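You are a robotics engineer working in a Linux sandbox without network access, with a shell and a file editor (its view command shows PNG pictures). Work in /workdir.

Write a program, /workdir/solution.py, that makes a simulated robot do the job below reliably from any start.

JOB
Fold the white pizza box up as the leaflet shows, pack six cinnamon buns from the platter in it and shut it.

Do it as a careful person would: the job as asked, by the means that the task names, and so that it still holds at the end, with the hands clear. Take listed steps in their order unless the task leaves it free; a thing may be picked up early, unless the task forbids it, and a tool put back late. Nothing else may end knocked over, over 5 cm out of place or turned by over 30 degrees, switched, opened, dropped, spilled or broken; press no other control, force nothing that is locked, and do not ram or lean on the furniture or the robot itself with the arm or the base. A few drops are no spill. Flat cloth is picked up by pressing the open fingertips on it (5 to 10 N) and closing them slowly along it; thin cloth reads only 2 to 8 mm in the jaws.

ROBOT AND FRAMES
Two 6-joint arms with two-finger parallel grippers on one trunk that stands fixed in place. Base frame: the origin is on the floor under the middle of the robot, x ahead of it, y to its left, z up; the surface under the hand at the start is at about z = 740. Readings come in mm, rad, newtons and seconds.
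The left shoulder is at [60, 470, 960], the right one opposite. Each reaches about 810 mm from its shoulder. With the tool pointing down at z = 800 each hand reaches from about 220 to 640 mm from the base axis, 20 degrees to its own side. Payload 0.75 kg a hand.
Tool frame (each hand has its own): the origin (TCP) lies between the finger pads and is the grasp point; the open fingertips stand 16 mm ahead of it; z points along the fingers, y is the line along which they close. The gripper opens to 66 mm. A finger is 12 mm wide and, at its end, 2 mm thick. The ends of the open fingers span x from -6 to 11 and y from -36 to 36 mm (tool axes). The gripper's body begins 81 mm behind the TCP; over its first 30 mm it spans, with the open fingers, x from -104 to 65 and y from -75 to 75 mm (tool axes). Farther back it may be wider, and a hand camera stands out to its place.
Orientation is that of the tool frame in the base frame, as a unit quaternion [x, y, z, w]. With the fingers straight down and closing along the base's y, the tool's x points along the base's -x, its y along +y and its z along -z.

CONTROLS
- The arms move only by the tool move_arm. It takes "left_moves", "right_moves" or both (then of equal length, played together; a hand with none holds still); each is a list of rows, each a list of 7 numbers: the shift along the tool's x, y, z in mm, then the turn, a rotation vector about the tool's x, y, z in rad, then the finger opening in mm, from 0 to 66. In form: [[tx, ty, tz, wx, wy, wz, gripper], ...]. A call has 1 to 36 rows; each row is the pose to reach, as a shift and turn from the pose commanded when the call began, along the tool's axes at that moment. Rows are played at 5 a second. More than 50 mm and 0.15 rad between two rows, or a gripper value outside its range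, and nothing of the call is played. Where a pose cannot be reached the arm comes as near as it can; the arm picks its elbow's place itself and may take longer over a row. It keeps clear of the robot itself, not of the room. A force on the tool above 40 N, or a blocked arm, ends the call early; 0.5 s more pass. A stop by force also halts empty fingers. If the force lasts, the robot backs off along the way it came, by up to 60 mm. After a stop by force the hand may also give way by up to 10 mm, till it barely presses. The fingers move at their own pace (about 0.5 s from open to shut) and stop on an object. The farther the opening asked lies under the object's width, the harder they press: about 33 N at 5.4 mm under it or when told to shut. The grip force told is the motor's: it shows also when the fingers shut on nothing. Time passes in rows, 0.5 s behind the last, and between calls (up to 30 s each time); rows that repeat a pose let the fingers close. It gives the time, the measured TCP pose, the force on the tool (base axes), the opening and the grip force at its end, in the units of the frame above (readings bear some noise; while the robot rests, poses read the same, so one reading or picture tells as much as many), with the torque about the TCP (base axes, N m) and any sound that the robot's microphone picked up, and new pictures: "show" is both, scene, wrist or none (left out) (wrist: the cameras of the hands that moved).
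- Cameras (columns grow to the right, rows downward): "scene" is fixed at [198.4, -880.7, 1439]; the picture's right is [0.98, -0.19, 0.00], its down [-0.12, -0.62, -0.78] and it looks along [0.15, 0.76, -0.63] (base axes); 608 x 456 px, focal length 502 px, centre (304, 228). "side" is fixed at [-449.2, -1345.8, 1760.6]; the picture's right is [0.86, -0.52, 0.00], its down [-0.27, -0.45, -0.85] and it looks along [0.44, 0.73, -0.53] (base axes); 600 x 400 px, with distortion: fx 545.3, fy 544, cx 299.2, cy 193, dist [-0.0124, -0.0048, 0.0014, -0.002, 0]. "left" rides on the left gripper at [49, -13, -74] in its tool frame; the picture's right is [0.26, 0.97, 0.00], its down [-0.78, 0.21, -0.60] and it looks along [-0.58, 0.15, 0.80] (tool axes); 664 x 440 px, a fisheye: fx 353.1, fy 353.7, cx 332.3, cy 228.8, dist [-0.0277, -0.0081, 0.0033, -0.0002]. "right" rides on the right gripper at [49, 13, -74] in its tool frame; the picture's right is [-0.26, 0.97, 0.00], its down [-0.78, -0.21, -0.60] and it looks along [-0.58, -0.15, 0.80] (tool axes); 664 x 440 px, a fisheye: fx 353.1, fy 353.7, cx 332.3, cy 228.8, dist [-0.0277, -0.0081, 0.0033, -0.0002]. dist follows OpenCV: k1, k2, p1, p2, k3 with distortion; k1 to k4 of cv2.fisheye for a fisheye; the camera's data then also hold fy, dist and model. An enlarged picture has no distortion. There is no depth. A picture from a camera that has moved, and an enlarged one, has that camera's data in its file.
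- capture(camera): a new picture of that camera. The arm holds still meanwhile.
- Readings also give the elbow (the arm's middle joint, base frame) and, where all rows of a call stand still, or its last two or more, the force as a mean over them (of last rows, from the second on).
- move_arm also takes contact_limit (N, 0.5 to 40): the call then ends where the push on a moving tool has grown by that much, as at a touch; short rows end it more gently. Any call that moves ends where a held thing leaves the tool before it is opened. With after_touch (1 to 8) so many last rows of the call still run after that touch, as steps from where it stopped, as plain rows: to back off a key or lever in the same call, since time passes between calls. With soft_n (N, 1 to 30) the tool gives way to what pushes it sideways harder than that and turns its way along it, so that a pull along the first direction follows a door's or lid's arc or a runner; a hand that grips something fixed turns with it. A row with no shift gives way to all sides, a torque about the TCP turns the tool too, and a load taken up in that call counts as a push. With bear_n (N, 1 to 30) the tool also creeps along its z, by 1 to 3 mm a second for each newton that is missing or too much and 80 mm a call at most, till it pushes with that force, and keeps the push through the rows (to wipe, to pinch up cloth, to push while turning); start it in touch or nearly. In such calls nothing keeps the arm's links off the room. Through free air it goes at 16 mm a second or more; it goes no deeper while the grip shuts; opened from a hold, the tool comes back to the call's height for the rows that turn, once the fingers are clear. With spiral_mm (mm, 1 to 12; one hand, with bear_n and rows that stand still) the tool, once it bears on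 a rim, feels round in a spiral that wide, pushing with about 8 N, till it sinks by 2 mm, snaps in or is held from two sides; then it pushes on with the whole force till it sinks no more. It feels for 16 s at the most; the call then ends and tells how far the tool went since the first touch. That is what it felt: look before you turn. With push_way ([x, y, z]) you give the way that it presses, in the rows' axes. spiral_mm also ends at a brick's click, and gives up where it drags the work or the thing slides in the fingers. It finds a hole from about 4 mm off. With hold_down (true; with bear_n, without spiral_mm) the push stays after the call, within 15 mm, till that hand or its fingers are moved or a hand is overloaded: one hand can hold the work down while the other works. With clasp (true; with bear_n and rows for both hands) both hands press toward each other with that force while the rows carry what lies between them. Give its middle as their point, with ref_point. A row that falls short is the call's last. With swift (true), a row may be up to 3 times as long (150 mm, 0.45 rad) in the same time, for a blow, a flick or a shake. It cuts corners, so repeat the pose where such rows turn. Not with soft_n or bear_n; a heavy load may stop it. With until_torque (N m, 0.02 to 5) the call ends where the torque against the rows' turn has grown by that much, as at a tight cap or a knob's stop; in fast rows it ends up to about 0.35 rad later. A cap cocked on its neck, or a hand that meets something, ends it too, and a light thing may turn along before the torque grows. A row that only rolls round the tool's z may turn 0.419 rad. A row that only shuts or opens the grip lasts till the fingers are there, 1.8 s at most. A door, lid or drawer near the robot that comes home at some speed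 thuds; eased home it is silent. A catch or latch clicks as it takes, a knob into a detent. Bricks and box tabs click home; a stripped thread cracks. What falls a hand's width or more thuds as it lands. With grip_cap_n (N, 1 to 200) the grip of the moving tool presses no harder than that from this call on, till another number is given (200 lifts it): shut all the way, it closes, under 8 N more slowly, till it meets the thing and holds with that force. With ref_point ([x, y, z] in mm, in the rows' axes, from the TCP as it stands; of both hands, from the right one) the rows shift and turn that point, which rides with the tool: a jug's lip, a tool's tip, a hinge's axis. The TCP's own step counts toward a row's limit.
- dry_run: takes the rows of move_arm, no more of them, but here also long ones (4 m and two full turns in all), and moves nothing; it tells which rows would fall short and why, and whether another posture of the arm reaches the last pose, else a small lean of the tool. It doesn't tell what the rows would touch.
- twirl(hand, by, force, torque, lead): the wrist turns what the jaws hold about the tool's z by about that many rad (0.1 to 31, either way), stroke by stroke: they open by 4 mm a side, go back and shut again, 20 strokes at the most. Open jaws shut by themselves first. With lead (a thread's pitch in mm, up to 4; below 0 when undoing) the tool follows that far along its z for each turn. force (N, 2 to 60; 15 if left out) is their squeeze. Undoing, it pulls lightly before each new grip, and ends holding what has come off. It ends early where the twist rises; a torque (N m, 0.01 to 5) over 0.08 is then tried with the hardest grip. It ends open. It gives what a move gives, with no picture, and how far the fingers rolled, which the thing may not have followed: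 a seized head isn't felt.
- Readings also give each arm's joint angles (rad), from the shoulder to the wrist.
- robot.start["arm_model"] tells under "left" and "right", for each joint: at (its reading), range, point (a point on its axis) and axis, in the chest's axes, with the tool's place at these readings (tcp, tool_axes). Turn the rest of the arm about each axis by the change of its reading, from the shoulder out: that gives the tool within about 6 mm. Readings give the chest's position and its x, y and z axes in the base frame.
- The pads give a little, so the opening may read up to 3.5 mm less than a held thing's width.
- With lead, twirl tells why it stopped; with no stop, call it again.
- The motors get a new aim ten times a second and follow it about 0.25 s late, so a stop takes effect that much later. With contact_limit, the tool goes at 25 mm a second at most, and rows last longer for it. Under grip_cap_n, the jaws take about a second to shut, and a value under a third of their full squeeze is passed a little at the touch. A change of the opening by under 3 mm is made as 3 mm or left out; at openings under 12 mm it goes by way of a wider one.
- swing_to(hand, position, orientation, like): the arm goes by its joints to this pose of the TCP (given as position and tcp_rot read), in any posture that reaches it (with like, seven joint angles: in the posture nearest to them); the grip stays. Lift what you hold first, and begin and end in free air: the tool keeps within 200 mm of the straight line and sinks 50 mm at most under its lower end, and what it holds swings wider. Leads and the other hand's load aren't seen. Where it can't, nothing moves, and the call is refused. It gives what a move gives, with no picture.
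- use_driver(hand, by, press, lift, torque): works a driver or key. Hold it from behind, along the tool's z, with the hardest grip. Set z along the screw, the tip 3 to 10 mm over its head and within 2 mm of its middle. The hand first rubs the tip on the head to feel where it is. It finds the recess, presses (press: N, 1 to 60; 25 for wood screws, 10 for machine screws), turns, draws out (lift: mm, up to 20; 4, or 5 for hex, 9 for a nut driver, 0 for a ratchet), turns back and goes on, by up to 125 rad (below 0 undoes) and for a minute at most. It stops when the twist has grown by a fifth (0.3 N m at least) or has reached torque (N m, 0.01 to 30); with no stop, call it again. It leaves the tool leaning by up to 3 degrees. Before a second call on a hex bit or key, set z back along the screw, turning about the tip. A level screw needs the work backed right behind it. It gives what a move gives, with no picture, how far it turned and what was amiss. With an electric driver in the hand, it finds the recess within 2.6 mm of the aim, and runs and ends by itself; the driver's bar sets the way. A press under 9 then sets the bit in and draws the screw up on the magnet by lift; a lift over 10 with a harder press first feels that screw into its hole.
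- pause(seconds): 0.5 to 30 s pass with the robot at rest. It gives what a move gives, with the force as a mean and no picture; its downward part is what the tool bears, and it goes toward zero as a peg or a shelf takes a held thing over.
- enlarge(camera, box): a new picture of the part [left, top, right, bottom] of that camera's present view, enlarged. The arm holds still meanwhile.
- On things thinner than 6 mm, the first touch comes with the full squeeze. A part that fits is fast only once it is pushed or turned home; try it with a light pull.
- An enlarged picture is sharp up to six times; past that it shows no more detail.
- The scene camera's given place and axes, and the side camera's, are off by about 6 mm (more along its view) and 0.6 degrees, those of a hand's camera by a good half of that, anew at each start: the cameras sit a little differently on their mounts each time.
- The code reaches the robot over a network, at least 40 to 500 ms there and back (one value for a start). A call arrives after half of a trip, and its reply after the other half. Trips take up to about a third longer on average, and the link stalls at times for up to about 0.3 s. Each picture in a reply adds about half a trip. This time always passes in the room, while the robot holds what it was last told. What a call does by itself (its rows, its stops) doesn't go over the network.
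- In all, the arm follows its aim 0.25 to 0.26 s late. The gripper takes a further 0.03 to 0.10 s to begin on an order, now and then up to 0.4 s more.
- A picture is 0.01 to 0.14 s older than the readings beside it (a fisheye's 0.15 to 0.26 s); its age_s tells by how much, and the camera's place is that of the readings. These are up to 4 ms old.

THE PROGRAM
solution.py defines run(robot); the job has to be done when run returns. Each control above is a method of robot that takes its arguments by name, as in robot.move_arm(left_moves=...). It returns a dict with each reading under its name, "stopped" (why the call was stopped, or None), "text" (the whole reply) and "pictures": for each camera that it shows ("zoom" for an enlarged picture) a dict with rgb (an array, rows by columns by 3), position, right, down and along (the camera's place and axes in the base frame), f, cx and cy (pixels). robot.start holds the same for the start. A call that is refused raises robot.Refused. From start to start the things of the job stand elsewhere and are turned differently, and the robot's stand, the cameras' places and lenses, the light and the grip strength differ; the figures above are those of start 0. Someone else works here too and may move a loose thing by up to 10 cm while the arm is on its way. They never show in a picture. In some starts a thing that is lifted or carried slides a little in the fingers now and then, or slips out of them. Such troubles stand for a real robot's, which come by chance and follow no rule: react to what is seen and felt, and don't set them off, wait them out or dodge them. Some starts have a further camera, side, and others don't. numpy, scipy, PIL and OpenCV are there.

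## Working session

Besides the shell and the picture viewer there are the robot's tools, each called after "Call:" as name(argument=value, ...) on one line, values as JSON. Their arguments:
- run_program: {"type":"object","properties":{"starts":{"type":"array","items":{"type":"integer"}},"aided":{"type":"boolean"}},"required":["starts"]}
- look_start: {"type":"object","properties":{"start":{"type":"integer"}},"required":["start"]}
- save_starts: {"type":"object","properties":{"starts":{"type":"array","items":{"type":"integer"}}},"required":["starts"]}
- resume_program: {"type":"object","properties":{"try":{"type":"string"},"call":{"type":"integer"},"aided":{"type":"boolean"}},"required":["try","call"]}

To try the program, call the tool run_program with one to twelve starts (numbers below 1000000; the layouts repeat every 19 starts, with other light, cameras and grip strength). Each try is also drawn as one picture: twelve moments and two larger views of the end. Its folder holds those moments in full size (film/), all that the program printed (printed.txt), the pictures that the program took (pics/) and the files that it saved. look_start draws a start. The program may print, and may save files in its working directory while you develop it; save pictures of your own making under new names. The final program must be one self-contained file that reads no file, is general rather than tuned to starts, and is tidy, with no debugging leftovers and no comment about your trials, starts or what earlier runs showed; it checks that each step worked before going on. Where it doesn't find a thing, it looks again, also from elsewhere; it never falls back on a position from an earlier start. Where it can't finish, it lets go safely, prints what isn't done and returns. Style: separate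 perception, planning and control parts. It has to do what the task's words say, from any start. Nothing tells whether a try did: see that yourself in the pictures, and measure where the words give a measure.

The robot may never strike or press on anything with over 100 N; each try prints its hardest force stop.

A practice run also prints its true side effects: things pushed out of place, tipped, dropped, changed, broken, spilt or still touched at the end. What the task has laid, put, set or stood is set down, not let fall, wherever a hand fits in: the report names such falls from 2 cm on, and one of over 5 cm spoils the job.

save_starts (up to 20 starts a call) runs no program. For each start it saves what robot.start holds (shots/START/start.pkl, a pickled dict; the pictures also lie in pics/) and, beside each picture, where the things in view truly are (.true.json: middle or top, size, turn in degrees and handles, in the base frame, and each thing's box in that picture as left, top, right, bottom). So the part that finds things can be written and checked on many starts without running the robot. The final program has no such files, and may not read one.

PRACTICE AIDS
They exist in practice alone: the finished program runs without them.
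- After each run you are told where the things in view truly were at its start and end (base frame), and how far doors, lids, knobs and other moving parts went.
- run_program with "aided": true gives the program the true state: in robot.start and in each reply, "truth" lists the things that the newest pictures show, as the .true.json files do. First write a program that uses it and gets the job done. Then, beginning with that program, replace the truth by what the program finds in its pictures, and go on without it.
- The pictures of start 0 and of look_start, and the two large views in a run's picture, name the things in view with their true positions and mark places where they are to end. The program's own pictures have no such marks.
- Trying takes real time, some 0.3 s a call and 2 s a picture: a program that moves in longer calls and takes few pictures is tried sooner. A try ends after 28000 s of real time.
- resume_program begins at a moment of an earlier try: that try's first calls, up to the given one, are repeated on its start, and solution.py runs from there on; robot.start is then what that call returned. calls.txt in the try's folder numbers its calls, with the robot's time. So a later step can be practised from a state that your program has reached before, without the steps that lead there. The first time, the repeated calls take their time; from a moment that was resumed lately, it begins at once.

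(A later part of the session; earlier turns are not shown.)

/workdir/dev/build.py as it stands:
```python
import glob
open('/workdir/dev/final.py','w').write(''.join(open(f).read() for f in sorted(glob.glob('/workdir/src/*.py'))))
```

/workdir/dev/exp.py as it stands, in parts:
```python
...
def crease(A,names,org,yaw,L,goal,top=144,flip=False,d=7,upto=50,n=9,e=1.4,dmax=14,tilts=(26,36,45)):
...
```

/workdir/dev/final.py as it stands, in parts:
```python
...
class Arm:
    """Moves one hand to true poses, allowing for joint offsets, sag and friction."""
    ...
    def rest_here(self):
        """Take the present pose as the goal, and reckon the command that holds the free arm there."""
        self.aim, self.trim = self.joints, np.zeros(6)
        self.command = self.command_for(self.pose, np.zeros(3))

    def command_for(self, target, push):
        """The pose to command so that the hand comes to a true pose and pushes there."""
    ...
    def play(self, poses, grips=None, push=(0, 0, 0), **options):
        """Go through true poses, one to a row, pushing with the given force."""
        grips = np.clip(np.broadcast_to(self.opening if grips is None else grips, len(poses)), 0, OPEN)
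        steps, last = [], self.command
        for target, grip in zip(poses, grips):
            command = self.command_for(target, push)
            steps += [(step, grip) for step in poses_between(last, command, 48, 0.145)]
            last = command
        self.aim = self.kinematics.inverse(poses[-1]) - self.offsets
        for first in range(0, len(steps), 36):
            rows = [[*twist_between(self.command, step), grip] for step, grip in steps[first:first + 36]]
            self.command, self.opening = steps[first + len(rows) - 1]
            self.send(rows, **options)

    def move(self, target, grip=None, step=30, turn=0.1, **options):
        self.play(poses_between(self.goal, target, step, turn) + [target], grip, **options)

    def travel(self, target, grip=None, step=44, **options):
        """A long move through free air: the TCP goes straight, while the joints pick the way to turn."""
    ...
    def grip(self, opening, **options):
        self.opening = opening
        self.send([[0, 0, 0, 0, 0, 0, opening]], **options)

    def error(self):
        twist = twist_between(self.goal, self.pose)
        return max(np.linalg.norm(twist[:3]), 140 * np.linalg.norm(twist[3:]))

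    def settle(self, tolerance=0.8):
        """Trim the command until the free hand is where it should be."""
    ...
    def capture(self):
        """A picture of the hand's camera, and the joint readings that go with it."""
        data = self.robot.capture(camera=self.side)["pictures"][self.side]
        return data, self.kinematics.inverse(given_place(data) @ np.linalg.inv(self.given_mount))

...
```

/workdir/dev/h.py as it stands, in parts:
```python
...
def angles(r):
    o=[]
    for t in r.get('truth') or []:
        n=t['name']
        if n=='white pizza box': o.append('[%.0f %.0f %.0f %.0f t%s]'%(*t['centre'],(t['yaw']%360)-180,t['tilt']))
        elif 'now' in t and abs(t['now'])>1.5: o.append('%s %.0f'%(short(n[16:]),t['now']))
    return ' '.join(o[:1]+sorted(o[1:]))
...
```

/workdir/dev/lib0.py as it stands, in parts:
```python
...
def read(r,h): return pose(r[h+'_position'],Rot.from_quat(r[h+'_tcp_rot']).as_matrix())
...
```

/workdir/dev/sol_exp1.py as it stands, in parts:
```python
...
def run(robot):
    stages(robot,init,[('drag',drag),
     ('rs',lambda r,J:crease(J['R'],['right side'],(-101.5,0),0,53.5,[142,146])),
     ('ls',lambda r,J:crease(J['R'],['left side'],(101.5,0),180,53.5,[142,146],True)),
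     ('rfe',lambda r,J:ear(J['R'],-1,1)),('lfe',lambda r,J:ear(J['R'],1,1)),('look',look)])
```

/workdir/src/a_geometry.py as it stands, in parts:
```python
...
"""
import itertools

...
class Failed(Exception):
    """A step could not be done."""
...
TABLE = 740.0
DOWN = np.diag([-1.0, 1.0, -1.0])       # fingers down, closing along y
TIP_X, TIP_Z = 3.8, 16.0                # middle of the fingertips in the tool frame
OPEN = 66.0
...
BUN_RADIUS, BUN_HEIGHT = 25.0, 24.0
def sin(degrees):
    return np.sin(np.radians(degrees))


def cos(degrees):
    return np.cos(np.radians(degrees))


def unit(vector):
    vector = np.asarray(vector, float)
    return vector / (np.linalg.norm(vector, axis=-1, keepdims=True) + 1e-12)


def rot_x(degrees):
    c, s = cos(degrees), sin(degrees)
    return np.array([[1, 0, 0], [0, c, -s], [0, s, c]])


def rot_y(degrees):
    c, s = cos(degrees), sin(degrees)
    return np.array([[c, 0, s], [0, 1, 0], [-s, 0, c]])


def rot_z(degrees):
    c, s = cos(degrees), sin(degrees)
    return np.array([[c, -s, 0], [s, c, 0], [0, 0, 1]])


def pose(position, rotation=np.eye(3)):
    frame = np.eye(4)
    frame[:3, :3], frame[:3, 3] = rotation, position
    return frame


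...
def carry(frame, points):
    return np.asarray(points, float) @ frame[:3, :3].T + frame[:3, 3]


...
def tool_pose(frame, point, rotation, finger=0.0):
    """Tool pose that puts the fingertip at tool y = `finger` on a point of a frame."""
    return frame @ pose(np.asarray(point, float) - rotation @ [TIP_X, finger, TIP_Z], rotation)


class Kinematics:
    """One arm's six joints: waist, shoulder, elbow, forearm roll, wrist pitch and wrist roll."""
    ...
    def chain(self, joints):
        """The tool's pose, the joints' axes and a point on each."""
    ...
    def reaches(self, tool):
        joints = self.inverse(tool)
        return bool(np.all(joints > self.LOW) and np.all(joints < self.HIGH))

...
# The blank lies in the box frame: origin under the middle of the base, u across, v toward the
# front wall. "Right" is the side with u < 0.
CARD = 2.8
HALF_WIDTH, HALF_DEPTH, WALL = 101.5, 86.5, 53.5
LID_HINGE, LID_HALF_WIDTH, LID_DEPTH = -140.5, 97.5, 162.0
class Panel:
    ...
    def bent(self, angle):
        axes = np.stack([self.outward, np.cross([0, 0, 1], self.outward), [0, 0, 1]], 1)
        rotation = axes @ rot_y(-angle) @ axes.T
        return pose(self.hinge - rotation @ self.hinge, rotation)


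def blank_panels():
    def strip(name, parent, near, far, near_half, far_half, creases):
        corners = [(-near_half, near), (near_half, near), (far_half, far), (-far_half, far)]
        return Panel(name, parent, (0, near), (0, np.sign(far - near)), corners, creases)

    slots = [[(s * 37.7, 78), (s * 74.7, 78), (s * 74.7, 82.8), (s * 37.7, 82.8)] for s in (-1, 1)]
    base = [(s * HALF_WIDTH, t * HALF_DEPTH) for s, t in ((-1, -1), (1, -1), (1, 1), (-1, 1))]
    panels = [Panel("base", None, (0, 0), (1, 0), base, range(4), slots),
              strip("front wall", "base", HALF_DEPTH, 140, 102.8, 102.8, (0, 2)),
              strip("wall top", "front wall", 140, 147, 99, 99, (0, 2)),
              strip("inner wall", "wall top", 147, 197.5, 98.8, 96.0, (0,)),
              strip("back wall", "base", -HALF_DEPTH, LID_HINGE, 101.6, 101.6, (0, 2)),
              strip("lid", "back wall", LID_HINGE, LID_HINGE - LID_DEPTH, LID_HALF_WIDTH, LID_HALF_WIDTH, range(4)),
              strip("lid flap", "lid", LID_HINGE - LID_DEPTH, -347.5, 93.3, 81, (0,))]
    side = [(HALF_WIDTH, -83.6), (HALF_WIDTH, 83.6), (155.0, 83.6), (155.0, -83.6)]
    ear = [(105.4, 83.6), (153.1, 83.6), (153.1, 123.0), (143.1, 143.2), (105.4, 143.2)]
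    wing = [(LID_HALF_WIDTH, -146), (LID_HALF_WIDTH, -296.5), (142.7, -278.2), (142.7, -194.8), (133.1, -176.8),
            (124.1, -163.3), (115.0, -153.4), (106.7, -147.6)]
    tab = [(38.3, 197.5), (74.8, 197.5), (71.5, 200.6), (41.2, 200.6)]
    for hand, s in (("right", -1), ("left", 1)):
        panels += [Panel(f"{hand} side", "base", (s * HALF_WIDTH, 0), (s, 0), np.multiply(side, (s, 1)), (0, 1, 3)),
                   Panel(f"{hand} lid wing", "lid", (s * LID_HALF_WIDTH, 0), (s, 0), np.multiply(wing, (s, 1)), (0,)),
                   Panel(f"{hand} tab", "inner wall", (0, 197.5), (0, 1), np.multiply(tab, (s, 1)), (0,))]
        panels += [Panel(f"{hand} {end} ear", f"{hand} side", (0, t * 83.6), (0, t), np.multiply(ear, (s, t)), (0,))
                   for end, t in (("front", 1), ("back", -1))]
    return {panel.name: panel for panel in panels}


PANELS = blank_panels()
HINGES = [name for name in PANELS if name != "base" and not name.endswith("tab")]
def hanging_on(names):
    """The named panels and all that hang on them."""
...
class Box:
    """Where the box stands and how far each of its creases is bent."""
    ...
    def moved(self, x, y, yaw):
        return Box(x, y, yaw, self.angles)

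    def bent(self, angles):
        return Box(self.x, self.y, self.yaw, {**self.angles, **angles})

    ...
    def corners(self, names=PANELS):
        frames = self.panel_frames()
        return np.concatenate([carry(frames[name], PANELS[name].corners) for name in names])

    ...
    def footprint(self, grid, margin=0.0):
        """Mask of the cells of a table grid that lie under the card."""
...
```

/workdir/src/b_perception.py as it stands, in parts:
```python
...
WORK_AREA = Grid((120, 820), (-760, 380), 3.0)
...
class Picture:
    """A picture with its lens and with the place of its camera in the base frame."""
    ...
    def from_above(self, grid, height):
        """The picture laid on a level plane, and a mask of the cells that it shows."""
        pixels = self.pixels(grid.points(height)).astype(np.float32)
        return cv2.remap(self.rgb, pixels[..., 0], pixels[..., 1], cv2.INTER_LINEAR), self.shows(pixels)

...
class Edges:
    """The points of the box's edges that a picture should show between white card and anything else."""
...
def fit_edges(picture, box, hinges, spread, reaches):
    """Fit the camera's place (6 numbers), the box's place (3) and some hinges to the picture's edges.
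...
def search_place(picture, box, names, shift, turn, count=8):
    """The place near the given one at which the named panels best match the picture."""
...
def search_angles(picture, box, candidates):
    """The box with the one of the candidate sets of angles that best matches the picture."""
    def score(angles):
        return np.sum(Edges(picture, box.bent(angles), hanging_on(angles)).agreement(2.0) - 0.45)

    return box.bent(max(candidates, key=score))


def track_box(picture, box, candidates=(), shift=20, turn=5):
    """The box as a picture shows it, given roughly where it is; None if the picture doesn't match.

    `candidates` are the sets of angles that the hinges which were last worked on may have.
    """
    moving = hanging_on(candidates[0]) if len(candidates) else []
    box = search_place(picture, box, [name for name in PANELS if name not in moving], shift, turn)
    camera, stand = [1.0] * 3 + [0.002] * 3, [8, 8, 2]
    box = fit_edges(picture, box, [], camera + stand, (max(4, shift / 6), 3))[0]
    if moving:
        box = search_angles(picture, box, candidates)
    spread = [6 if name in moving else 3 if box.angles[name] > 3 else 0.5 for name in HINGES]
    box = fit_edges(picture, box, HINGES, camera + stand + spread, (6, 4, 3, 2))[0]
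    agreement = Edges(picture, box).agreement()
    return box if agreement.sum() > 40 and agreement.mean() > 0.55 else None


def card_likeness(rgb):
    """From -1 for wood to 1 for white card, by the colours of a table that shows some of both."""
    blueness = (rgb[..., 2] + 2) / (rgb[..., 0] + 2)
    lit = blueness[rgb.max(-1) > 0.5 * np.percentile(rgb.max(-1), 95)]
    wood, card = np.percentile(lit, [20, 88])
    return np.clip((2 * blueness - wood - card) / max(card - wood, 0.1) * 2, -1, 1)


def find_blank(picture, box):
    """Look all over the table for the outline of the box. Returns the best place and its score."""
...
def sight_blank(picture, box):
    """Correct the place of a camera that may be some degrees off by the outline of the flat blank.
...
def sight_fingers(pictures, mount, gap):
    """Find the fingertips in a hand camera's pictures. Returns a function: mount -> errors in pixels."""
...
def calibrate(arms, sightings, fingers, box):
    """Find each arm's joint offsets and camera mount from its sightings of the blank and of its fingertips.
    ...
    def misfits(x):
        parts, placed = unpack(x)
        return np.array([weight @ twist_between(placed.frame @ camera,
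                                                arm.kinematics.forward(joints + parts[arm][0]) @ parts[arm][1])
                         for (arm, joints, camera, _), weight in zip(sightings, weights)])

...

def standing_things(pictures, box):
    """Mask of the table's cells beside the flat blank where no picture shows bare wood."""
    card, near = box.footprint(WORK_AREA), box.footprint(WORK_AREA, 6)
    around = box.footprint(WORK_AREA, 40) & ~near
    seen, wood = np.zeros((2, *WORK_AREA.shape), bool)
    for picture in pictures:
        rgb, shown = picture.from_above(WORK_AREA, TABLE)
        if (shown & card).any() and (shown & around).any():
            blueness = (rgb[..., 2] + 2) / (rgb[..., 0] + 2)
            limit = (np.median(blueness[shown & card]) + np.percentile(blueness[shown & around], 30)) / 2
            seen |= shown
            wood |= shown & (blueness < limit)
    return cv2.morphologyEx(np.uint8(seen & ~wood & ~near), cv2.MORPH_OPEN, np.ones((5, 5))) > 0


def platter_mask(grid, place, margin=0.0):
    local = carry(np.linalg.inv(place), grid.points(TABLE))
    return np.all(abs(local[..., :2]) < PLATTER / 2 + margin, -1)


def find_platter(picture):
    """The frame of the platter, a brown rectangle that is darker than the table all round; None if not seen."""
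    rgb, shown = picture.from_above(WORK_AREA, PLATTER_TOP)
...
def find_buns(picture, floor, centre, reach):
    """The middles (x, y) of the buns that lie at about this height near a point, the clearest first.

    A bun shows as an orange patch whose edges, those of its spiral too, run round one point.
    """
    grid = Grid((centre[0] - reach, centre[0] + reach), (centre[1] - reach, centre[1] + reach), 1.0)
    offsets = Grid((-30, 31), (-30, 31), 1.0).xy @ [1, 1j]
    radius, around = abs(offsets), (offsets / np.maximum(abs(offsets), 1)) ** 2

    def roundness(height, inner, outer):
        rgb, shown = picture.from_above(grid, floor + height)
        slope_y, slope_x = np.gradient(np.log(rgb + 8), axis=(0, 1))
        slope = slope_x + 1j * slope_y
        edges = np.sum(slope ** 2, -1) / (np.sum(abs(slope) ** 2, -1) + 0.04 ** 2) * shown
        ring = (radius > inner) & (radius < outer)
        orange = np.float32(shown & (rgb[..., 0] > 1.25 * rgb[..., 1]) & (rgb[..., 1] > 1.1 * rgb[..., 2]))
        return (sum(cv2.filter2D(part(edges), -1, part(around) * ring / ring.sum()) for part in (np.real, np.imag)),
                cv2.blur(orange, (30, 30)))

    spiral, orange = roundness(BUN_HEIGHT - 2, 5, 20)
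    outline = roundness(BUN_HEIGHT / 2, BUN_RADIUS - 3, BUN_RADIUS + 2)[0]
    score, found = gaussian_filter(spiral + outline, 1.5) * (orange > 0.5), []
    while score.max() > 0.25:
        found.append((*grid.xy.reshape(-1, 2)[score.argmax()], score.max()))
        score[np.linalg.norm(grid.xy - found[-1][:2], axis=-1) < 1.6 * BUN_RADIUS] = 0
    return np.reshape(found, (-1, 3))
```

View /tmp/m.png

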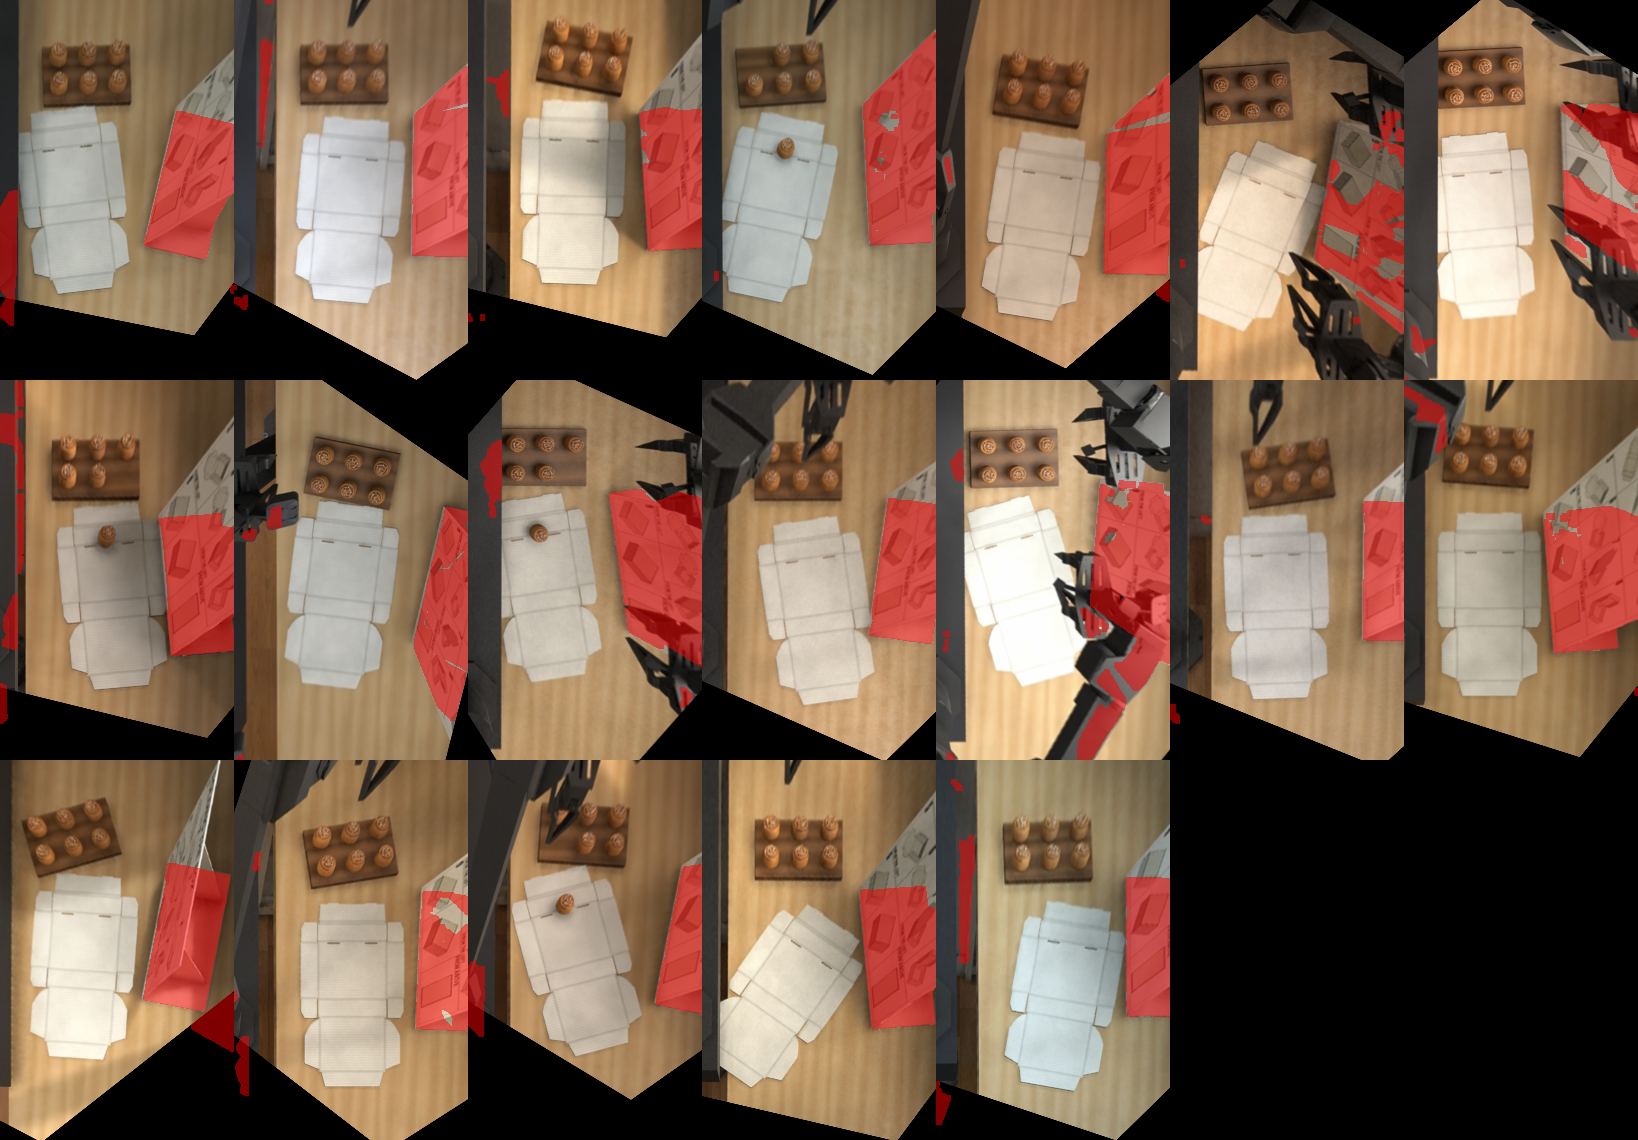

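```bash
cd /workdir && python3 - <<'E'
s=open('src/b_perception.py').read()
a=s.index('def standing_things'); b=s.index('def platter_mask')
s=s[:a]+'''def standing_things(pictures, box):
    """Mask of the table's cells beside the flat blank on which something pale stands, such as the leaflet."""
    card, near = box.footprint(WORK_AREA), box.footprint(WORK_AREA, 6)
    around = box.footprint(WORK_AREA, 40) & ~near
    seen, wood = np.zeros((2, *WORK_AREA.shape))
    for picture in pictures:
        rgb, shown = picture.from_above(WORK_AREA, TABLE)
        if (shown & card).any() and (shown & around).any():
            blueness = (rgb[..., 2] + 2) / (rgb[..., 0] + 2)
            limit = 0.42 * np.median(blueness[shown & card]) + 0.58 * np.percentile(blueness[shown & around], 30)
            seen += shown
            wood += shown & (blueness < limit)
    pale = np.uint8((wood < 0.3 * seen) & ~near & (WORK_AREA.xy[..., 0] > 300))
    mask = np.zeros_like(pale)
    for outline in cv2.findContours(cv2.morphologyEx(pale, cv2.MORPH_OPEN, np.ones((5, 5))), cv2.RETR_EXTERNAL,
                                    cv2.CHAIN_APPROX_SIMPLE)[0]:
        if cv2.contourArea(outline) * WORK_AREA.step ** 2 > 2500:
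            cv2.fillPoly(mask, [outline], 1)
    return mask > 0


'''+s[b:]
s=s.replace("while score.max() > 0.25:","while score.max() > 0.6:")
s=s.replace("""        found.append((*grid.xy.reshape(-1, 2)[score.argmax()], score.max()))
        score[np.linalg.norm(grid.xy - found[-1][:2], axis=-1) < 1.6 * BUN_RADIUS] = 0
    return np.reshape(found, (-1, 3))""","""        found.append(grid.xy.reshape(-1, 2)[score.argmax()])
        score[np.linalg.norm(grid.xy - found[-1], axis=-1) < 1.6 * BUN_RADIUS] = 0
    return np.reshape(found, (-1, 2))""")
a=s.index('def track_box'); b=s.index('def card_likeness')
s=s[:a]+'''def track_box(picture, box, candidates=(), shift=20, turn=5):
    """The box as a picture shows it, given roughly where it is; None if the picture doesn't match.

    `candidates` are the sets of angles that the hinges which were last worked on may have. Beside the
    box comes the frame in which the hand that took the picture will meet it.
    """
    moving, place = hanging_on(candidates[0]) if len(candidates) else [], picture.place
    box = search_place(picture, box, [name for name in PANELS if name not in moving], shift, turn)
    if moving:
        box = search_angles(picture, box, candidates)
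    camera, stand = [1.0] * 3 + [0.002] * 3, [8, 8, 2]
    box = fit_edges(picture, box, [], camera + stand, (max(5, shift / 5), 4))[0]
    if moving:
        box = search_angles(picture, box, candidates)
    spread = [6 if name in moving else 3 if box.angles[name] > 3 else 0.5 for name in HINGES]
    box = fit_edges(picture, box, HINGES, camera + stand + spread, (6, 4, 3, 2))[0]
    agreement, frame = Edges(picture, box).agreement(), place @ np.linalg.inv(picture.place) @ box.frame
    picture.place = place
    return (box, frame) if agreement.sum() > 25 and agreement.mean() > 0.55 else None


'''+s[b:]
open('src/b_perception.py','w').write(s)
E
cat > src/c_planning.py <<'E'


# ======================================================================================
# Planning
# ======================================================================================

ACROSS = rot_z(90) @ DOWN               # fingers down, closing along x
CLEAR = 110.0                           # fingertips this far above the card pass over the walls


def view_pose(arm, target, rotation, height, ahead=16):
    """Tool pose whose camera is `height` over the table and has the target `ahead` degrees off the fingers' line."""
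    ray = rotation @ [-sin(ahead), 0, cos(ahead)]
    camera = np.array([*target[:2], TABLE]) + ray * height / ray[2]
    tool = pose(camera - rotation @ arm.mount[:3, 3], rotation)
    tool[0, 3] = np.clip(tool[0, 3], 285, 450)
    for _ in range(40):
        if not arm.kinematics.reaches(tool):
            tool[:2, 3] += 10 * unit(arm.kinematics.shoulder[:2] - tool[:2, 3])
    return tool


def calibration_views(arm, box):
    """Poses that show the blank from many directions, so that each joint's offset tells."""
    views = {"right": ((0, 0, 0, 360, 14), (-25, -15, -15, 290, 12), (0, 0, -15, 260, 14), (45, 25, 0, 300, 14),
                       (90, 0, -22, 300, 20), (90, 0, 0, 330, 20), (90, 0, 0, 230, 25)),
             "left": ((-90, 0, 0, 380, 30), (-120, -10, -10, 330, 25), (-90, 0, -20, 330, 20),
                      (-50, 0, -15, 330, 22), (-30, -25, -10, 280, 20), (0, -35, 0, 330, 12))}[arm.side]
    target = carry(box.frame, [0, 60 if arm.side == "left" else 0, 0])
    return [view_pose(arm, target, rot_z(yaw) @ rot_x(side) @ rot_y(lean) @ DOWN, height, ahead)
            for yaw, side, lean, height, ahead in views]


def tips_at(first, second, roll=0.0):
    """Tool pose and opening that put the two fingertips on two points, the tool's y pointing toward +v."""
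    first, second = np.array(first, float), np.array(second, float)
    across = unit(second - first) * np.sign(second[1] - first[1])
    along = unit([0, 0, -1] + across * across[2])
    rotation = np.stack([np.cross(across, along), across, along], 1) @ rot_y(roll)
    return tool_pose(np.eye(4), (first + second) / 2, rotation), np.linalg.norm(second - first)


def raised(tool, height):
    return pose([0, 0, height]) @ tool


class Crease:
    """A crease that is worked with one fingertip on the card beside it and the other on the flap's edge.

    Card springs back, so a flap is raised in several goes and at last folded over to `overfold`.
    """

    def __init__(self, shares, middle, inward, length, goal, overfold=None, flip=False, inset=7.0, edge=1.4):
        self.shares, self.length, self.goal, self.overfold = shares, length, goal, overfold
        self.frame, self.inset, self.edge = pose([*middle, CARD], rot_z(inward)), inset, edge
        self.rotation, self.inner_finger = rot_z(-90 if flip else 90) @ DOWN, 0.5 if flip else -0.5
        self.candidates = [{name: share * angle for name, share in shares.items()} for angle in range(0, 113, 4)]

    def angle(self, box):
        return sum(box.angles[name] for name in self.shares)

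    def overhang(self, angle):
        """How far beyond the crease the flap's edge lies."""
        return max(self.length * cos(angle) + 0.8 * (self.edge - CARD / 2) * sin(angle), self.edge)

    def hand(self, inset, tilt, gap, height=0.0):
        return tool_pose(self.frame, [inset, 0, height], rot_y(tilt) @ self.rotation, self.inner_finger * gap)

    def tilt_of(self, tool):
        inward = self.frame[:3, :3].T @ tool[:3, 1] * self.inner_finger
        return np.degrees(np.arctan2(-inward[2], inward[0]))

    def key_poses(self):
        return [self.hand(self.inset, 0, OPEN), self.hand(self.inset, 45, 55), self.hand(self.length - 5, 40, 30)]


SIDES = [Crease({"left side": 1}, (HALF_WIDTH, 0), 180, WALL, 76, 152, flip=True),
         Crease({"right side": 1}, (-HALF_WIDTH, 0), 0, WALL, 76, 152)]
ROLL = Crease({"wall top": 0.2, "inner wall": 0.8}, (-16, 140), -90, 57.5, 88, 175, edge=7)
FRONT_WALL = Crease({"front wall": 1}, (-16, HALF_DEPTH), -90, 61.6, 14, inset=1.5)
LID_FLAPS = [Crease({"lid flap": 1}, (-16, LID_HINGE - LID_DEPTH), 90, 45, 85, 170, flip=True),
             Crease({"left lid wing": 1}, (LID_HALF_WIDTH, -236), 180, 45.2, 80, 165, flip=True),
             Crease({"right lid wing": 1}, (-LID_HALF_WIDTH, -236), 0, 45.2, 80, 165)]


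class Ear:
    """An ear is swept inward by one fingertip, which circles the other one as that presses on the base."""

    PIVOT = (13, -43)
    SWEEP = [(-25, 10), (-10, 17), (0, 20), (14, 19), (25, 8), (27, -8), (23, -20)]
    RETURN = [(24, -17), (25, -12), (25, -6), (24, 0), (23, 6), (22, 11), (20, 16)]

    def __init__(self, hand, end):
        self.name, self.signs = f"{hand} {end} ear", (1 if hand == "left" else -1, 1 if end == "front" else -1)
        self.side = f"{hand} side"

    def candidates(self, box):
        return [{self.name: ear, self.side: box.angles[self.side] + side}
                for ear in (0, 30, 50, 60, 68, 76, 84, 92) for side in (-12, -6, 0, 6)]

    def hand(self, tip):
        """Tool pose and opening with the sweeping fingertip so far inside the side and beyond the ear's crease."""
        def point(inside, beyond, height):
            return self.signs[0] * (HALF_WIDTH - inside), self.signs[1] * (83.7 + beyond), CARD + height

        return tips_at(point(*self.PIVOT, 0), point(*tip, 0.06 * np.linalg.norm(np.subtract(tip, self.PIVOT))))

    def path(self):
        sweep = [tip for a, b in zip(self.SWEEP, self.SWEEP[1:]) for tip in np.linspace(a, b, 4)[1:]]
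        return [self.hand(tip) for tip in sweep + self.RETURN]

    def key_poses(self):
        return [self.hand(tip)[0] for tip in self.SWEEP[::3]]


def handle(side):
    """Tool pose, in the box frame, that holds a standing side between the fingers."""
    return tool_pose(np.eye(4), [HALF_WIDTH if side == "left side" else -HALF_WIDTH, 0, 24], ACROSS)


DRAG = tool_pose(np.eye(4), [0, -40, CARD], ACROSS)


class Room:
    """Tells how much space the box and the hands have at any place on the table."""

    STAND_EDGE, ARM_REACH = 176.0, 590.0
    HAND = np.array([(x, y, -81) for x in (-104, -20, 65) for y in (-75, 0, 75)]
                    + [(x, y, -200) for x in (-40, 40) for y in (-40, 40)] + [(4, -45, 0), (4, 45, 0)])

    def __init__(self, standing, platter):
        self.standing, self.to_standing = standing, self.distances(standing)
        self.set_platter(platter)

    def set_platter(self, platter):
        self.platter, self.to_anything = platter, self.distances(self.standing | platter_mask(WORK_AREA, platter))

    @staticmethod
    def distances(mask):
        outside, inside = (cv2.distanceTransform(np.uint8(m), cv2.DIST_L2, 5) for m in (~mask, mask))
        return np.minimum(outside - inside, 100) * WORK_AREA.step

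    def margins(self, places, box, hands):
        """The least clearance of the card and of the (arm, pose in the box frame) pairs at each (x, y, yaw)."""
        places = np.atleast_2d(places)

        def placed(points):
            flat = (points[:, 0] + 1j * points[:, 1]) * np.exp(1j * np.radians(places[:, 2:]))
            return np.stack([flat.real + places[:, :1], flat.imag + places[:, 1:2]], -1)

        def clearance(points, distances, edge):
            xy = placed(points)
            cells = np.clip(np.round(WORK_AREA.cells(xy)).astype(int), 0, np.subtract(distances.shape[::-1], 1))
            return np.minimum(distances[cells[..., 1], cells[..., 0]], xy[..., 0] - edge).min(1, initial=np.inf)

        outline = cv2.convexHull(np.float32(box.moved(0, 0, 0).corners()[:, :2]))[:, 0]
        outline = np.concatenate([np.linspace(a, b, int(np.linalg.norm(b - a) / 40) + 1, endpoint=False)
                                  for a, b in zip(outline, np.roll(outline, -1, 0))])
        margins = [clearance(outline, self.to_anything, self.STAND_EDGE)]
        for arm, tool in hands:
            points, wrist = carry(tool, self.HAND), carry(tool, [[0, 0, -Kinematics.HAND]])
            reach = np.linalg.norm(placed(wrist)[:, 0] - arm.kinematics.shoulder[:2], axis=1)
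            margins += [clearance(points[points[:, 2] < 45], self.to_anything, self.STAND_EDGE),
                        clearance(points[:9], self.to_standing, self.STAND_EDGE + 6),
                        clearance(points[9:], self.to_standing, 0),
                        self.ARM_REACH - np.hypot(reach, TABLE + wrist[0, 2] - arm.kinematics.shoulder[2])]
        return np.min(margins, 0)

    def margin(self, box, hands):
        return self.margins([box.x, box.y, box.yaw], box, hands)[0]

    def best_place(self, box, hands, mover, may_turn):
        """The roomiest place for the hands' work to which the mover can slide the box in a straight line."""
        here = np.array([box.x, box.y, box.yaw])
        yaws = np.r_[box.yaw, np.arange(-16, 17, 4)] if may_turn else [box.yaw]
        places = np.array(list(itertools.product(np.arange(300, 521, 6), np.arange(-310, -60, 8), yaws)), float)
        tightest = np.min([self.margins(here + share * (places - here), box, [mover])
                           for share in (0.15, 0.35, 0.6, 0.8, 1)], 0)
        places = np.vstack([here, places[tightest > min(2, self.margin(box, [mover]) - 2)]])
        margins = self.margins(places, box, hands)
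        scores = np.minimum(margins, 28) - 0.02 * np.linalg.norm((places - here)[:, :2], axis=1) - 0.5 * abs(places[:, 2])
        return box.moved(*places[scores.argmax()]), scores.max()
E
cat >> src/d_control.py <<'E'


PRESS = (0, 0, -16)


def touch_down(arm, tool, opening, tolerance=0.8, **options):
    """Come down from above to a pose on the card and press there."""
    arm.move(raised(tool, 4), opening, step=28, **options)
    arm.settle(tolerance)
    arm.play([raised(tool, 1.5), tool, tool, tool], push=[(0, 0, 0)] * 2 + [PRESS] * 2)


def lift_clear(arm, height=CLEAR):
    """Raise the hand straight up until its fingertips are clear of the box."""
    arm.move(raised(arm.goal, max(0, TABLE + height + TIP_Z - arm.goal[2, 3])), step=36)
    if arm.error() > 6:
        arm.rest_here()


def drag(arm, frame, shift):
    """Slide the box over the table under the pressing fingertips."""
    start, lag = frame @ DRAG, 7
    arm.travel(raised(start, CLEAR), OPEN)
    arm.move(start)
    arm.play([start] * 2, push=(0, 0, -12))
    arm.move(pose([*(shift + lag * unit(shift)), 0]) @ start, step=10, push=(0, 0, -12))


def slide_by_side(arm, side, frame, goal):
    """Take a standing side between the fingers and slide the box to another place."""
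    arm.travel(raised(frame @ handle(side), CLEAR - 24), 56)
    arm.move(frame @ handle(side))
    arm.grip(0, grip_cap_n=18)
    try:
        arm.move(goal @ handle(side), step=14, turn=0.05)
    finally:
        arm.grip(56)


class Pinch:
    """One go at a crease: the hand rocks about the fingertip that presses beside it, and the other lifts the flap."""

    def __init__(self, arm, frame, crease, angle):
        self.arm, self.frame, self.crease, self.angle = arm, frame, crease, angle
        self.overhang, self.folds_over = crease.overhang(angle), angle > 50 and crease.overfold is not None
        if self.folds_over:
            self.inset = min(crease.length - 5, 61 - self.overhang)
        else:
            self.inset = max(crease.inset, min(14 if angle > 10 else 7, 60 - self.overhang))
        self.tilt = -np.degrees(2.7 / (self.inset + crease.length)) if angle < 3 else -2.0
        self.gap = min(OPEN, self.inset + self.overhang + 6)

    def hand(self, tilt, gap):
        return self.frame @ self.crease.hand(self.inset, tilt, gap)

    def rock(self, *stages, squeeze=False, **options):
        """Each stage is (tilt, gap, most degrees to a row). The fingers answer sooner than the arm, so they wait a row."""
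        rows = [(self.tilt, self.gap)]
        for tilt, gap, pace in stages:
            count = int(np.ceil(max(1, abs(tilt - rows[-1][0]) / pace, abs(gap - rows[-1][1]) / 5)))
            rows += list(np.linspace(rows[-1], (tilt, gap), count + 1)[1:])
        self.tilt, self.gap = rows[-1]
        self.arm.play([self.hand(*row) for row in rows[1:] + rows[-1:]], 0 if squeeze else [gap for _, gap in rows],
                      PRESS, **options)

    def raise_flap(self):
        self.rock((self.tilt, self.inset + self.overhang + 0.5, 1), grip_cap_n=8)
        if self.angle < 10:
            self.arm.grip(0)
            gap = self.arm.gap
            self.rock((1, gap, 0.7), (6, gap, 1.2), (16, gap, 2), squeeze=True)
        else:
            self.rock((self.tilt, self.gap - 3, 1), (self.tilt, self.gap - 3, 1), squeeze=True)
            self.rock((16, self.arm.gap, 3), squeeze=True)
        for tilt in (26, 36, 45):
            if self.arm.gap < (self.gap - 8 if self.angle < 10 else 5):
                return
            self.rock((tilt, self.arm.gap, 3), squeeze=True)

    def fold_over(self):
        slope = 180 - self.crease.overfold
        gap = (self.inset * sin(slope) + self.crease.edge) / sin(slope + 40)
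        self.rock((20, min(self.gap, self.inset + 12), 6), (40, gap, 6), grip_cap_n=25)

    def let_go(self):
        self.tilt, self.gap = self.crease.tilt_of(np.linalg.inv(self.frame) @ self.arm.pose), self.arm.gap
        self.rock((max(self.tilt - 8, -1.5), min(OPEN, self.gap + 6), 6), (-1.5, OPEN, 7))

    def run(self):
        touch_down(self.arm, self.hand(self.tilt, self.gap), self.gap)
        with contextlib.suppress(Stopped):
            self.fold_over() if self.folds_over else self.raise_flap()
        self.let_go()


def sweep_ear(arm, frame, ear):
    start, opening = ear.hand(ear.SWEEP[0])
    arm.travel(raised(frame @ start, CLEAR), opening, grip_cap_n=25)
    touch_down(arm, frame @ start, opening, 1.5)
    poses, openings = zip(*ear.path())
    arm.play([frame @ tool for tool in poses], openings, PRESS)
E
cat > src/e_job.py <<'E'


# ======================================================================================
# The job
# ======================================================================================

PARKED = {"left": pose([300, 280, 1040], DOWN), "right": pose([310, -540, 1040], DOWN)}


class Job:
    def __init__(self, robot):
        self.robot, self.left, self.right = robot, Arm(robot, "left"), Arm(robot, "right")
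        self.box, self.frame, self.room = Box(0, 0, 0), None, None

    # ---- Looking

    def park(self, arm):
        lift_clear(arm, 200)
        arm.travel(PARKED[arm.side], OPEN)

    def fixed_pictures(self):
        for camera in ("scene", "side"):
            if camera in self.robot.start["pictures"]:
                yield Picture(self.robot.capture(camera=camera)["pictures"][camera])

    def survey(self):
        """Find the blank, calibrate both arms on it, and map what else stands on the table."""
        self.park(self.left)
        for attempt in range(4):
            pictures = itertools.chain(self.fixed_pictures(), [self.right.picture()])
            self.box = max((find_blank(picture, self.box) for picture in pictures), key=lambda found: found[1])[0]
            shots = {arm: [] for arm in (self.left, self.right)}
            for arm, other in ((self.right, self.left), (self.left, self.right)):
                for view in calibration_views(arm, self.box):
                    arm.travel(view, OPEN)
                    shots[arm].append(arm.capture())
                self.park(arm)
            if self.calibrate_on(shots):
                pictures = [arm.picture(*shot) for arm in shots for shot in shots[arm]]
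                self.room = Room(standing_things(pictures, self.box), self.look_for_platter())
                return
        raise Failed("the flat blank was not found")

    def calibrate_on(self, shots):
        sightings = []
        for arm in shots:
            for data, joints in shots[arm]:
                picture = arm.picture(data, joints)
                covariance = sight_blank(picture, self.box)
                if covariance is not None:
                    sightings.append((arm, joints, np.linalg.inv(self.box.frame) @ picture.place, covariance))
        if any(sum(sighting[0] is arm for sighting in sightings) < 4 for arm in shots):
            return False
        fingers = {arm: sight_fingers([data for data, _ in shots[arm]], arm.given_mount, arm.gap) for arm in shots}
        self.box, misfits = calibrate(list(shots), sightings, fingers, self.box)
        self.frame = self.box.frame
        return misfits.max() < 4

    def look_for_platter(self):
        for x, y in ((300, 130), (380, 130), (320, 240), (330, 30)):
            self.left.travel(pose([x, y, 1030], DOWN), OPEN)
            platter = find_platter(self.left.picture())
            if platter is not None:
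                return platter
        raise Failed("the platter was not found")

    def overview(self, arm, yaw=None, height=290):
        yaw = (90 if arm is self.right else -60) if yaw is None else yaw
        lift_clear(arm)
        arm.travel(view_pose(arm, carry(self.box.frame, [0, -20, 0]), rot_z(yaw) @ DOWN, height, 20), OPEN)

    def look(self, arm, candidates=()):
        """Bring the box up to date from where the hand is; failing that, search for it from farther off."""
        found = track_box(arm.picture(), self.box, candidates)
        for yaw, height in ((None, 300), (0, 360), (40 if arm is self.right else -90, 340)):
            if found is None:
                self.overview(arm, yaw, height)
                picture = arm.picture()
                found = (track_box(picture, self.box, candidates, 40, 12)
                         or track_box(picture, find_blank(picture, self.box)[0], candidates, 40, 12))
        if found is None:
            raise Failed("the box was lost from sight")
        self.box, self.frame = found

    # ---- Placing the box

    @contextlib.contextmanager
    def working(self, arm):
        """However a move at the box ends, the hand comes clear of it."""
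        with contextlib.suppress(Stopped):
            yield
        lift_clear(arm)

    def make_room(self, hands, least=4):
        """Slide the box until the hands' poses are within reach and clear of everything. True if it was moved."""
        for attempt in range(5):
            if self.room.margin(self.box, hands) > (least if attempt else max(least, 6)):
                break
            movers = [(None, DRAG)] + [(side, handle(side)) for side in ("left side", "right side")
                                       if self.box.angles[side] > 60
                                       and self.room.margin(self.box, [(self.right, handle(side))]) > -3]
            options = [(*self.room.best_place(self.box, hands, (self.right, tool), bool(side)), side)
                       for side, tool in movers]
            goal, _, side = max(options, key=lambda option: option[1] + 3 * bool(option[2]))
            shift = np.array([goal.x - self.box.x, goal.y - self.box.y])
            if np.linalg.norm(shift) < 4 and abs(goal.yaw - self.box.yaw) < 2:
                break
            with self.working(self.right):
                if side:
                    slide_by_side(self.right, side, self.frame, goal.frame)
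                else:
                    drag(self.right, self.frame, shift)
            self.box = goal
            self.overview(self.right)
            self.look(self.right)
        if self.room.margin(self.box, hands) < -12:
            raise Failed("there is no room to work on the box")
        return attempt > 0

    # ---- Folding

    def fold(self, crease):
        """Work a crease until its flap stays up."""
        arm, folded_over, hovering = self.right, 0, False
        for _ in range(14):
            if self.make_room([(arm, tool) for tool in crease.key_poses()]) or not hovering:
                arm.travel(self.frame @ crease.hand(crease.inset, 0, OPEN, CLEAR), OPEN)
                self.look(arm)
            pinch = Pinch(arm, self.frame, crease, crease.angle(self.box))
            with self.working(arm):
                arm.travel(raised(pinch.hand(pinch.tilt, pinch.gap), 75), pinch.gap)
                pinch.run()
            self.look(arm, crease.candidates)
            folded_over, hovering = folded_over + pinch.folds_over, True
            if crease.angle(self.box) > crease.goal - 6 * max(0, folded_over - 1):
                return
        raise Failed(f"the {' and '.join(crease.shares)} would not stay up")

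    def fold_sides(self):
        for side in sorted(SIDES, key=lambda side: -self.room.best_place(
                self.box, [(self.right, tool) for tool in side.key_poses()], (self.right, DRAG), False)[1]):
            self.fold(side)

    def fold_ears(self, end):
        arm = self.right
        for ear in (Ear("right", end), Ear("left", end)):
            for _ in range(4):
                self.make_room([(arm, tool) for tool in ear.key_poses()])
                arm.travel(raised(self.frame @ ear.hand(ear.SWEEP[0])[0], CLEAR + 30), OPEN)
                self.look(arm)
                with self.working(arm):
                    sweep_ear(arm, self.frame, ear)
                self.overview(arm, 0)
                self.look(arm, ear.candidates(self.box))
                if self.box.angles[ear.name] > 62:
                    break
            else:
                raise Failed(f"the {ear.name} would not stay in")
E
sed -i 's/^import itertools$/import contextlib\nimport itertools/' src/a_geometry.py
python3 - <<'E'
s=open('/workdir/src/d_control.py').read()
s=s.replace("""        for target, grip in zip(poses, grips):
            command = self.command_for(target, push)""","""        for target, grip, force in zip(poses, grips, np.broadcast_to(push, (len(poses), 3))):
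            command = self.command_for(target, force)""")
open('/workdir/src/d_control.py','w').write(s)
E
python3 dev/build.py
cat > dev/t_plan.py <<'E'
import sys,pickle,time; sys.path.insert(0,'/workdir/dev')
from final import *
from types import SimpleNamespace as NS
R=NS(kinematics=Kinematics('right'))
for s,(m,box,pl) in pickle.load(open('/workdir/dev/obs.pkl','rb')).items():
    room=Room(m,pl); o=['%d [%.0f %.0f %.0f]'%(s,box.x,box.y,box.yaw)]; t=time.time()
    def mr(hands,tag):
        global box
        for k in range(4):
            if room.margin(box,hands)>6: break
            movers=[(None,DRAG)]+[(sd,handle(sd)) for sd in ('left side','right side') if box.angles[sd]>60 and room.margin(box,[(R,handle(sd))])>-3]
            g,_,sd=max([(*room.best_place(box,hands,(R,tl),bool(sd)),sd) for sd,tl in movers],key=lambda o:o[1]+3*bool(o[2]))
            if (g.x,g.y,g.yaw)==(box.x,box.y,box.yaw): break
            box=g; o.append('>%s%.0f,%.0f,%.0f'%((sd or 'd')[0],g.x,g.y,g.yaw))
        o.append('%s:%.0f'%(tag,room.margin(box,hands)))
    H=lambda c:[(R,t) for t in c.key_poses()]
    for c in sorted(SIDES,key=lambda c:-room.best_place(box,H(c),(R,DRAG),False)[1]):
        n=list(c.shares)[0]; mr(H(c),n[0]+'s'); box=box.bent({n:76})
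    for h in ('right','left'): e=Ear(h,'front'); mr(H(e),h[0]+'e'); box=box.bent({e.name:75})
    mr(H(ROLL),'roll'); box=box.bent({'wall top':17,'inner wall':76}); mr(H(FRONT_WALL),'fw'); box=box.bent({'front wall':90,'wall top':90,'inner wall':90,'left side':90,'right side':90,'left front ear':90,'right front ear':90})
    for h in ('right','left'): e=Ear(h,'back'); mr(H(e),h[0]+'b'); box=box.bent({e.name:75})
    for c in LID_FLAPS: n=list(c.shares)[0]; mr(H(c),n[:2]); box=box.bent({n:85})
    print(*o,'%.0fs'%(time.time()-t))
E
python3 dev/t_plan.py
```

```text
0 [330 -150 7] >d360,-166,7 ls:17 >l402,-174,0 rs:13 re:13 >l348,-174,0 le:28 roll:21 fw:29 >l426,-110,-12 rb:29 >l336,-86,4 lb:29 li:31 le:10 >l414,-110,0 ri:34 2s
1 [468 -180 -5] rs:27 >r420,-198,0 ls:30 re:41 >l390,-198,0 le:33 roll:48 fw:71 rb:11 lb:31 li:71 le:66 ri:10 1s
2 [433 -127 -2] rs:24 >r396,-158,0 ls:29 re:17 le:18 roll:13 fw:52 rb:17 lb:18 li:77 le:60 ri:16 0s
3 [350 -173 -12] >d414,-190,-12 rs:21 >r372,-190,0 ls:33 >l408,-190,0 re:29 >l348,-190,0 le:29 roll:29 fw:29 >l408,-190,0 rb:29 >l354,-190,0 lb:30 li:35 le:35 >l414,-190,0 ri:34 2s
4 [439 -230 -9] rs:21 >r390,-230,0 ls:31 re:11 >l366,-230,0 le:29 roll:36 fw:47 >l408,-230,0 rb:29 >l360,-230,0 lb:32 li:41 le:41 >l414,-230,0 ri:34 2s
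5 [394 -260 -22] >d408,-230,-22 rs:-5 ls:-16 >d426,-222,-22 re:13 >r372,-230,0 >l336,-230,4 le:30 roll:31 fw:31 >l420,-118,-8 rb:27 >l324,-118,8 lb:33 li:34 >l348,-310,0 le:29 >l408,-238,0 ri:28 2s
6 [343 -222 5] >d366,-222,5 ls:27 >l414,-222,0 rs:30 re:35 >l354,-182,4 le:29 roll:36 fw:49 >l408,-182,0 rb:29 >l336,-262,4 lb:29 li:31 le:31 >l414,-262,0 ri:34 1s
7 [452 -199 5] rs:7 >r372,-214,0 ls:30 >l420,-214,0 re:30 >l348,-214,0 le:29 roll:21 fw:29 >l408,-214,0 rb:29 >l360,-230,0 lb:28 li:41 le:41 >l414,-230,0 ri:34 2s
8 [447 -191 -7] >d426,-214,-7 ls:29 rs:15 re:29 le:29 roll:26 fw:65 rb:37 lb:31 li:74 le:61 ri:11 0s
9 [333 -170 9] >d366,-310,9 ls:19 >d426,-310,9 rs:27 re:28 >d330,-310,9 le:25 roll:27 fw:27 >l402,-310,4 rb:29 >l324,-310,8 lb:30 li:34 le:34 >l402,-310,4 ri:31 1s
10 [454 -242 8] >d426,-262,8 rs:28 >r396,-262,0 ls:30 re:17 le:15 roll:69 fw:77 rb:17 >l366,-262,0 lb:30 li:47 le:47 >l414,-262,0 ri:34 1s
11 [358 -183 16] >d366,-230,16 ls:6 >l408,-214,-4 rs:20 re:20 >l336,-190,4 le:29 roll:31 fw:31 >l402,-238,0 rb:23 >l318,-166,8 lb:28 li:28 le:21 >l408,-158,0 ri:28 1s
12 [437 -230 2] ls:22 rs:22 re:22 le:22 roll:18 fw:66 rb:61 lb:24 li:118 le:60 ri:61 0s
13 [374 -222 0] >d336,-230,0 ls:5 >d408,-302,0 rs:24 re:24 >d330,-150,0 >l312,-214,8 le:9 roll:10 fw:10 >d390,-310,8 rb:23 >d306,-310,8 lb:15 li:16 le:16 >d390,-310,8 ri:29 1s
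14 [373 -169 -4] >d354,-182,-4 ls:12 >d408,-190,-4 rs:18 re:18 >d342,-182,-4 >l336,-198,8 le:32 roll:32 fw:34 >d396,-310,8 rb:25 >d318,-110,8 lb:28 li:28 le:13 >l402,-102,4 ri:27 1s
15 [472 -254 0] rs:41 >r432,-254,0 ls:33 re:44 le:9 roll:44 fw:92 rb:53 >l402,-254,0 lb:33 li:83 le:66 ri:22 1s
16 [428 -155 15] >d438,-190,15 rs:32 >r420,-198,0 ls:30 re:41 le:23 roll:31 fw:67 rb:41 lb:43 li:101 le:66 ri:40 0s
17 [399 -274 -35] >d432,-294,-35 rs:-20 >d432,-302,-35 ls:-42 re:-20 >d432,-310,-35 le:-57 roll:-42 >d438,-310,-35 fw:-18 >d468,-310,-35 rb:12 >r366,-310,-4 lb:27 li:28 le:28 >l414,-310,0 ri:34 1s
18 [512 -260 -10] rs:8 >r456,-270,0 ls:28 re:41 >l426,-270,0 le:30 roll:66 fw:89 rb:47 lb:33 li:99 le:70 ri:46 1s
```

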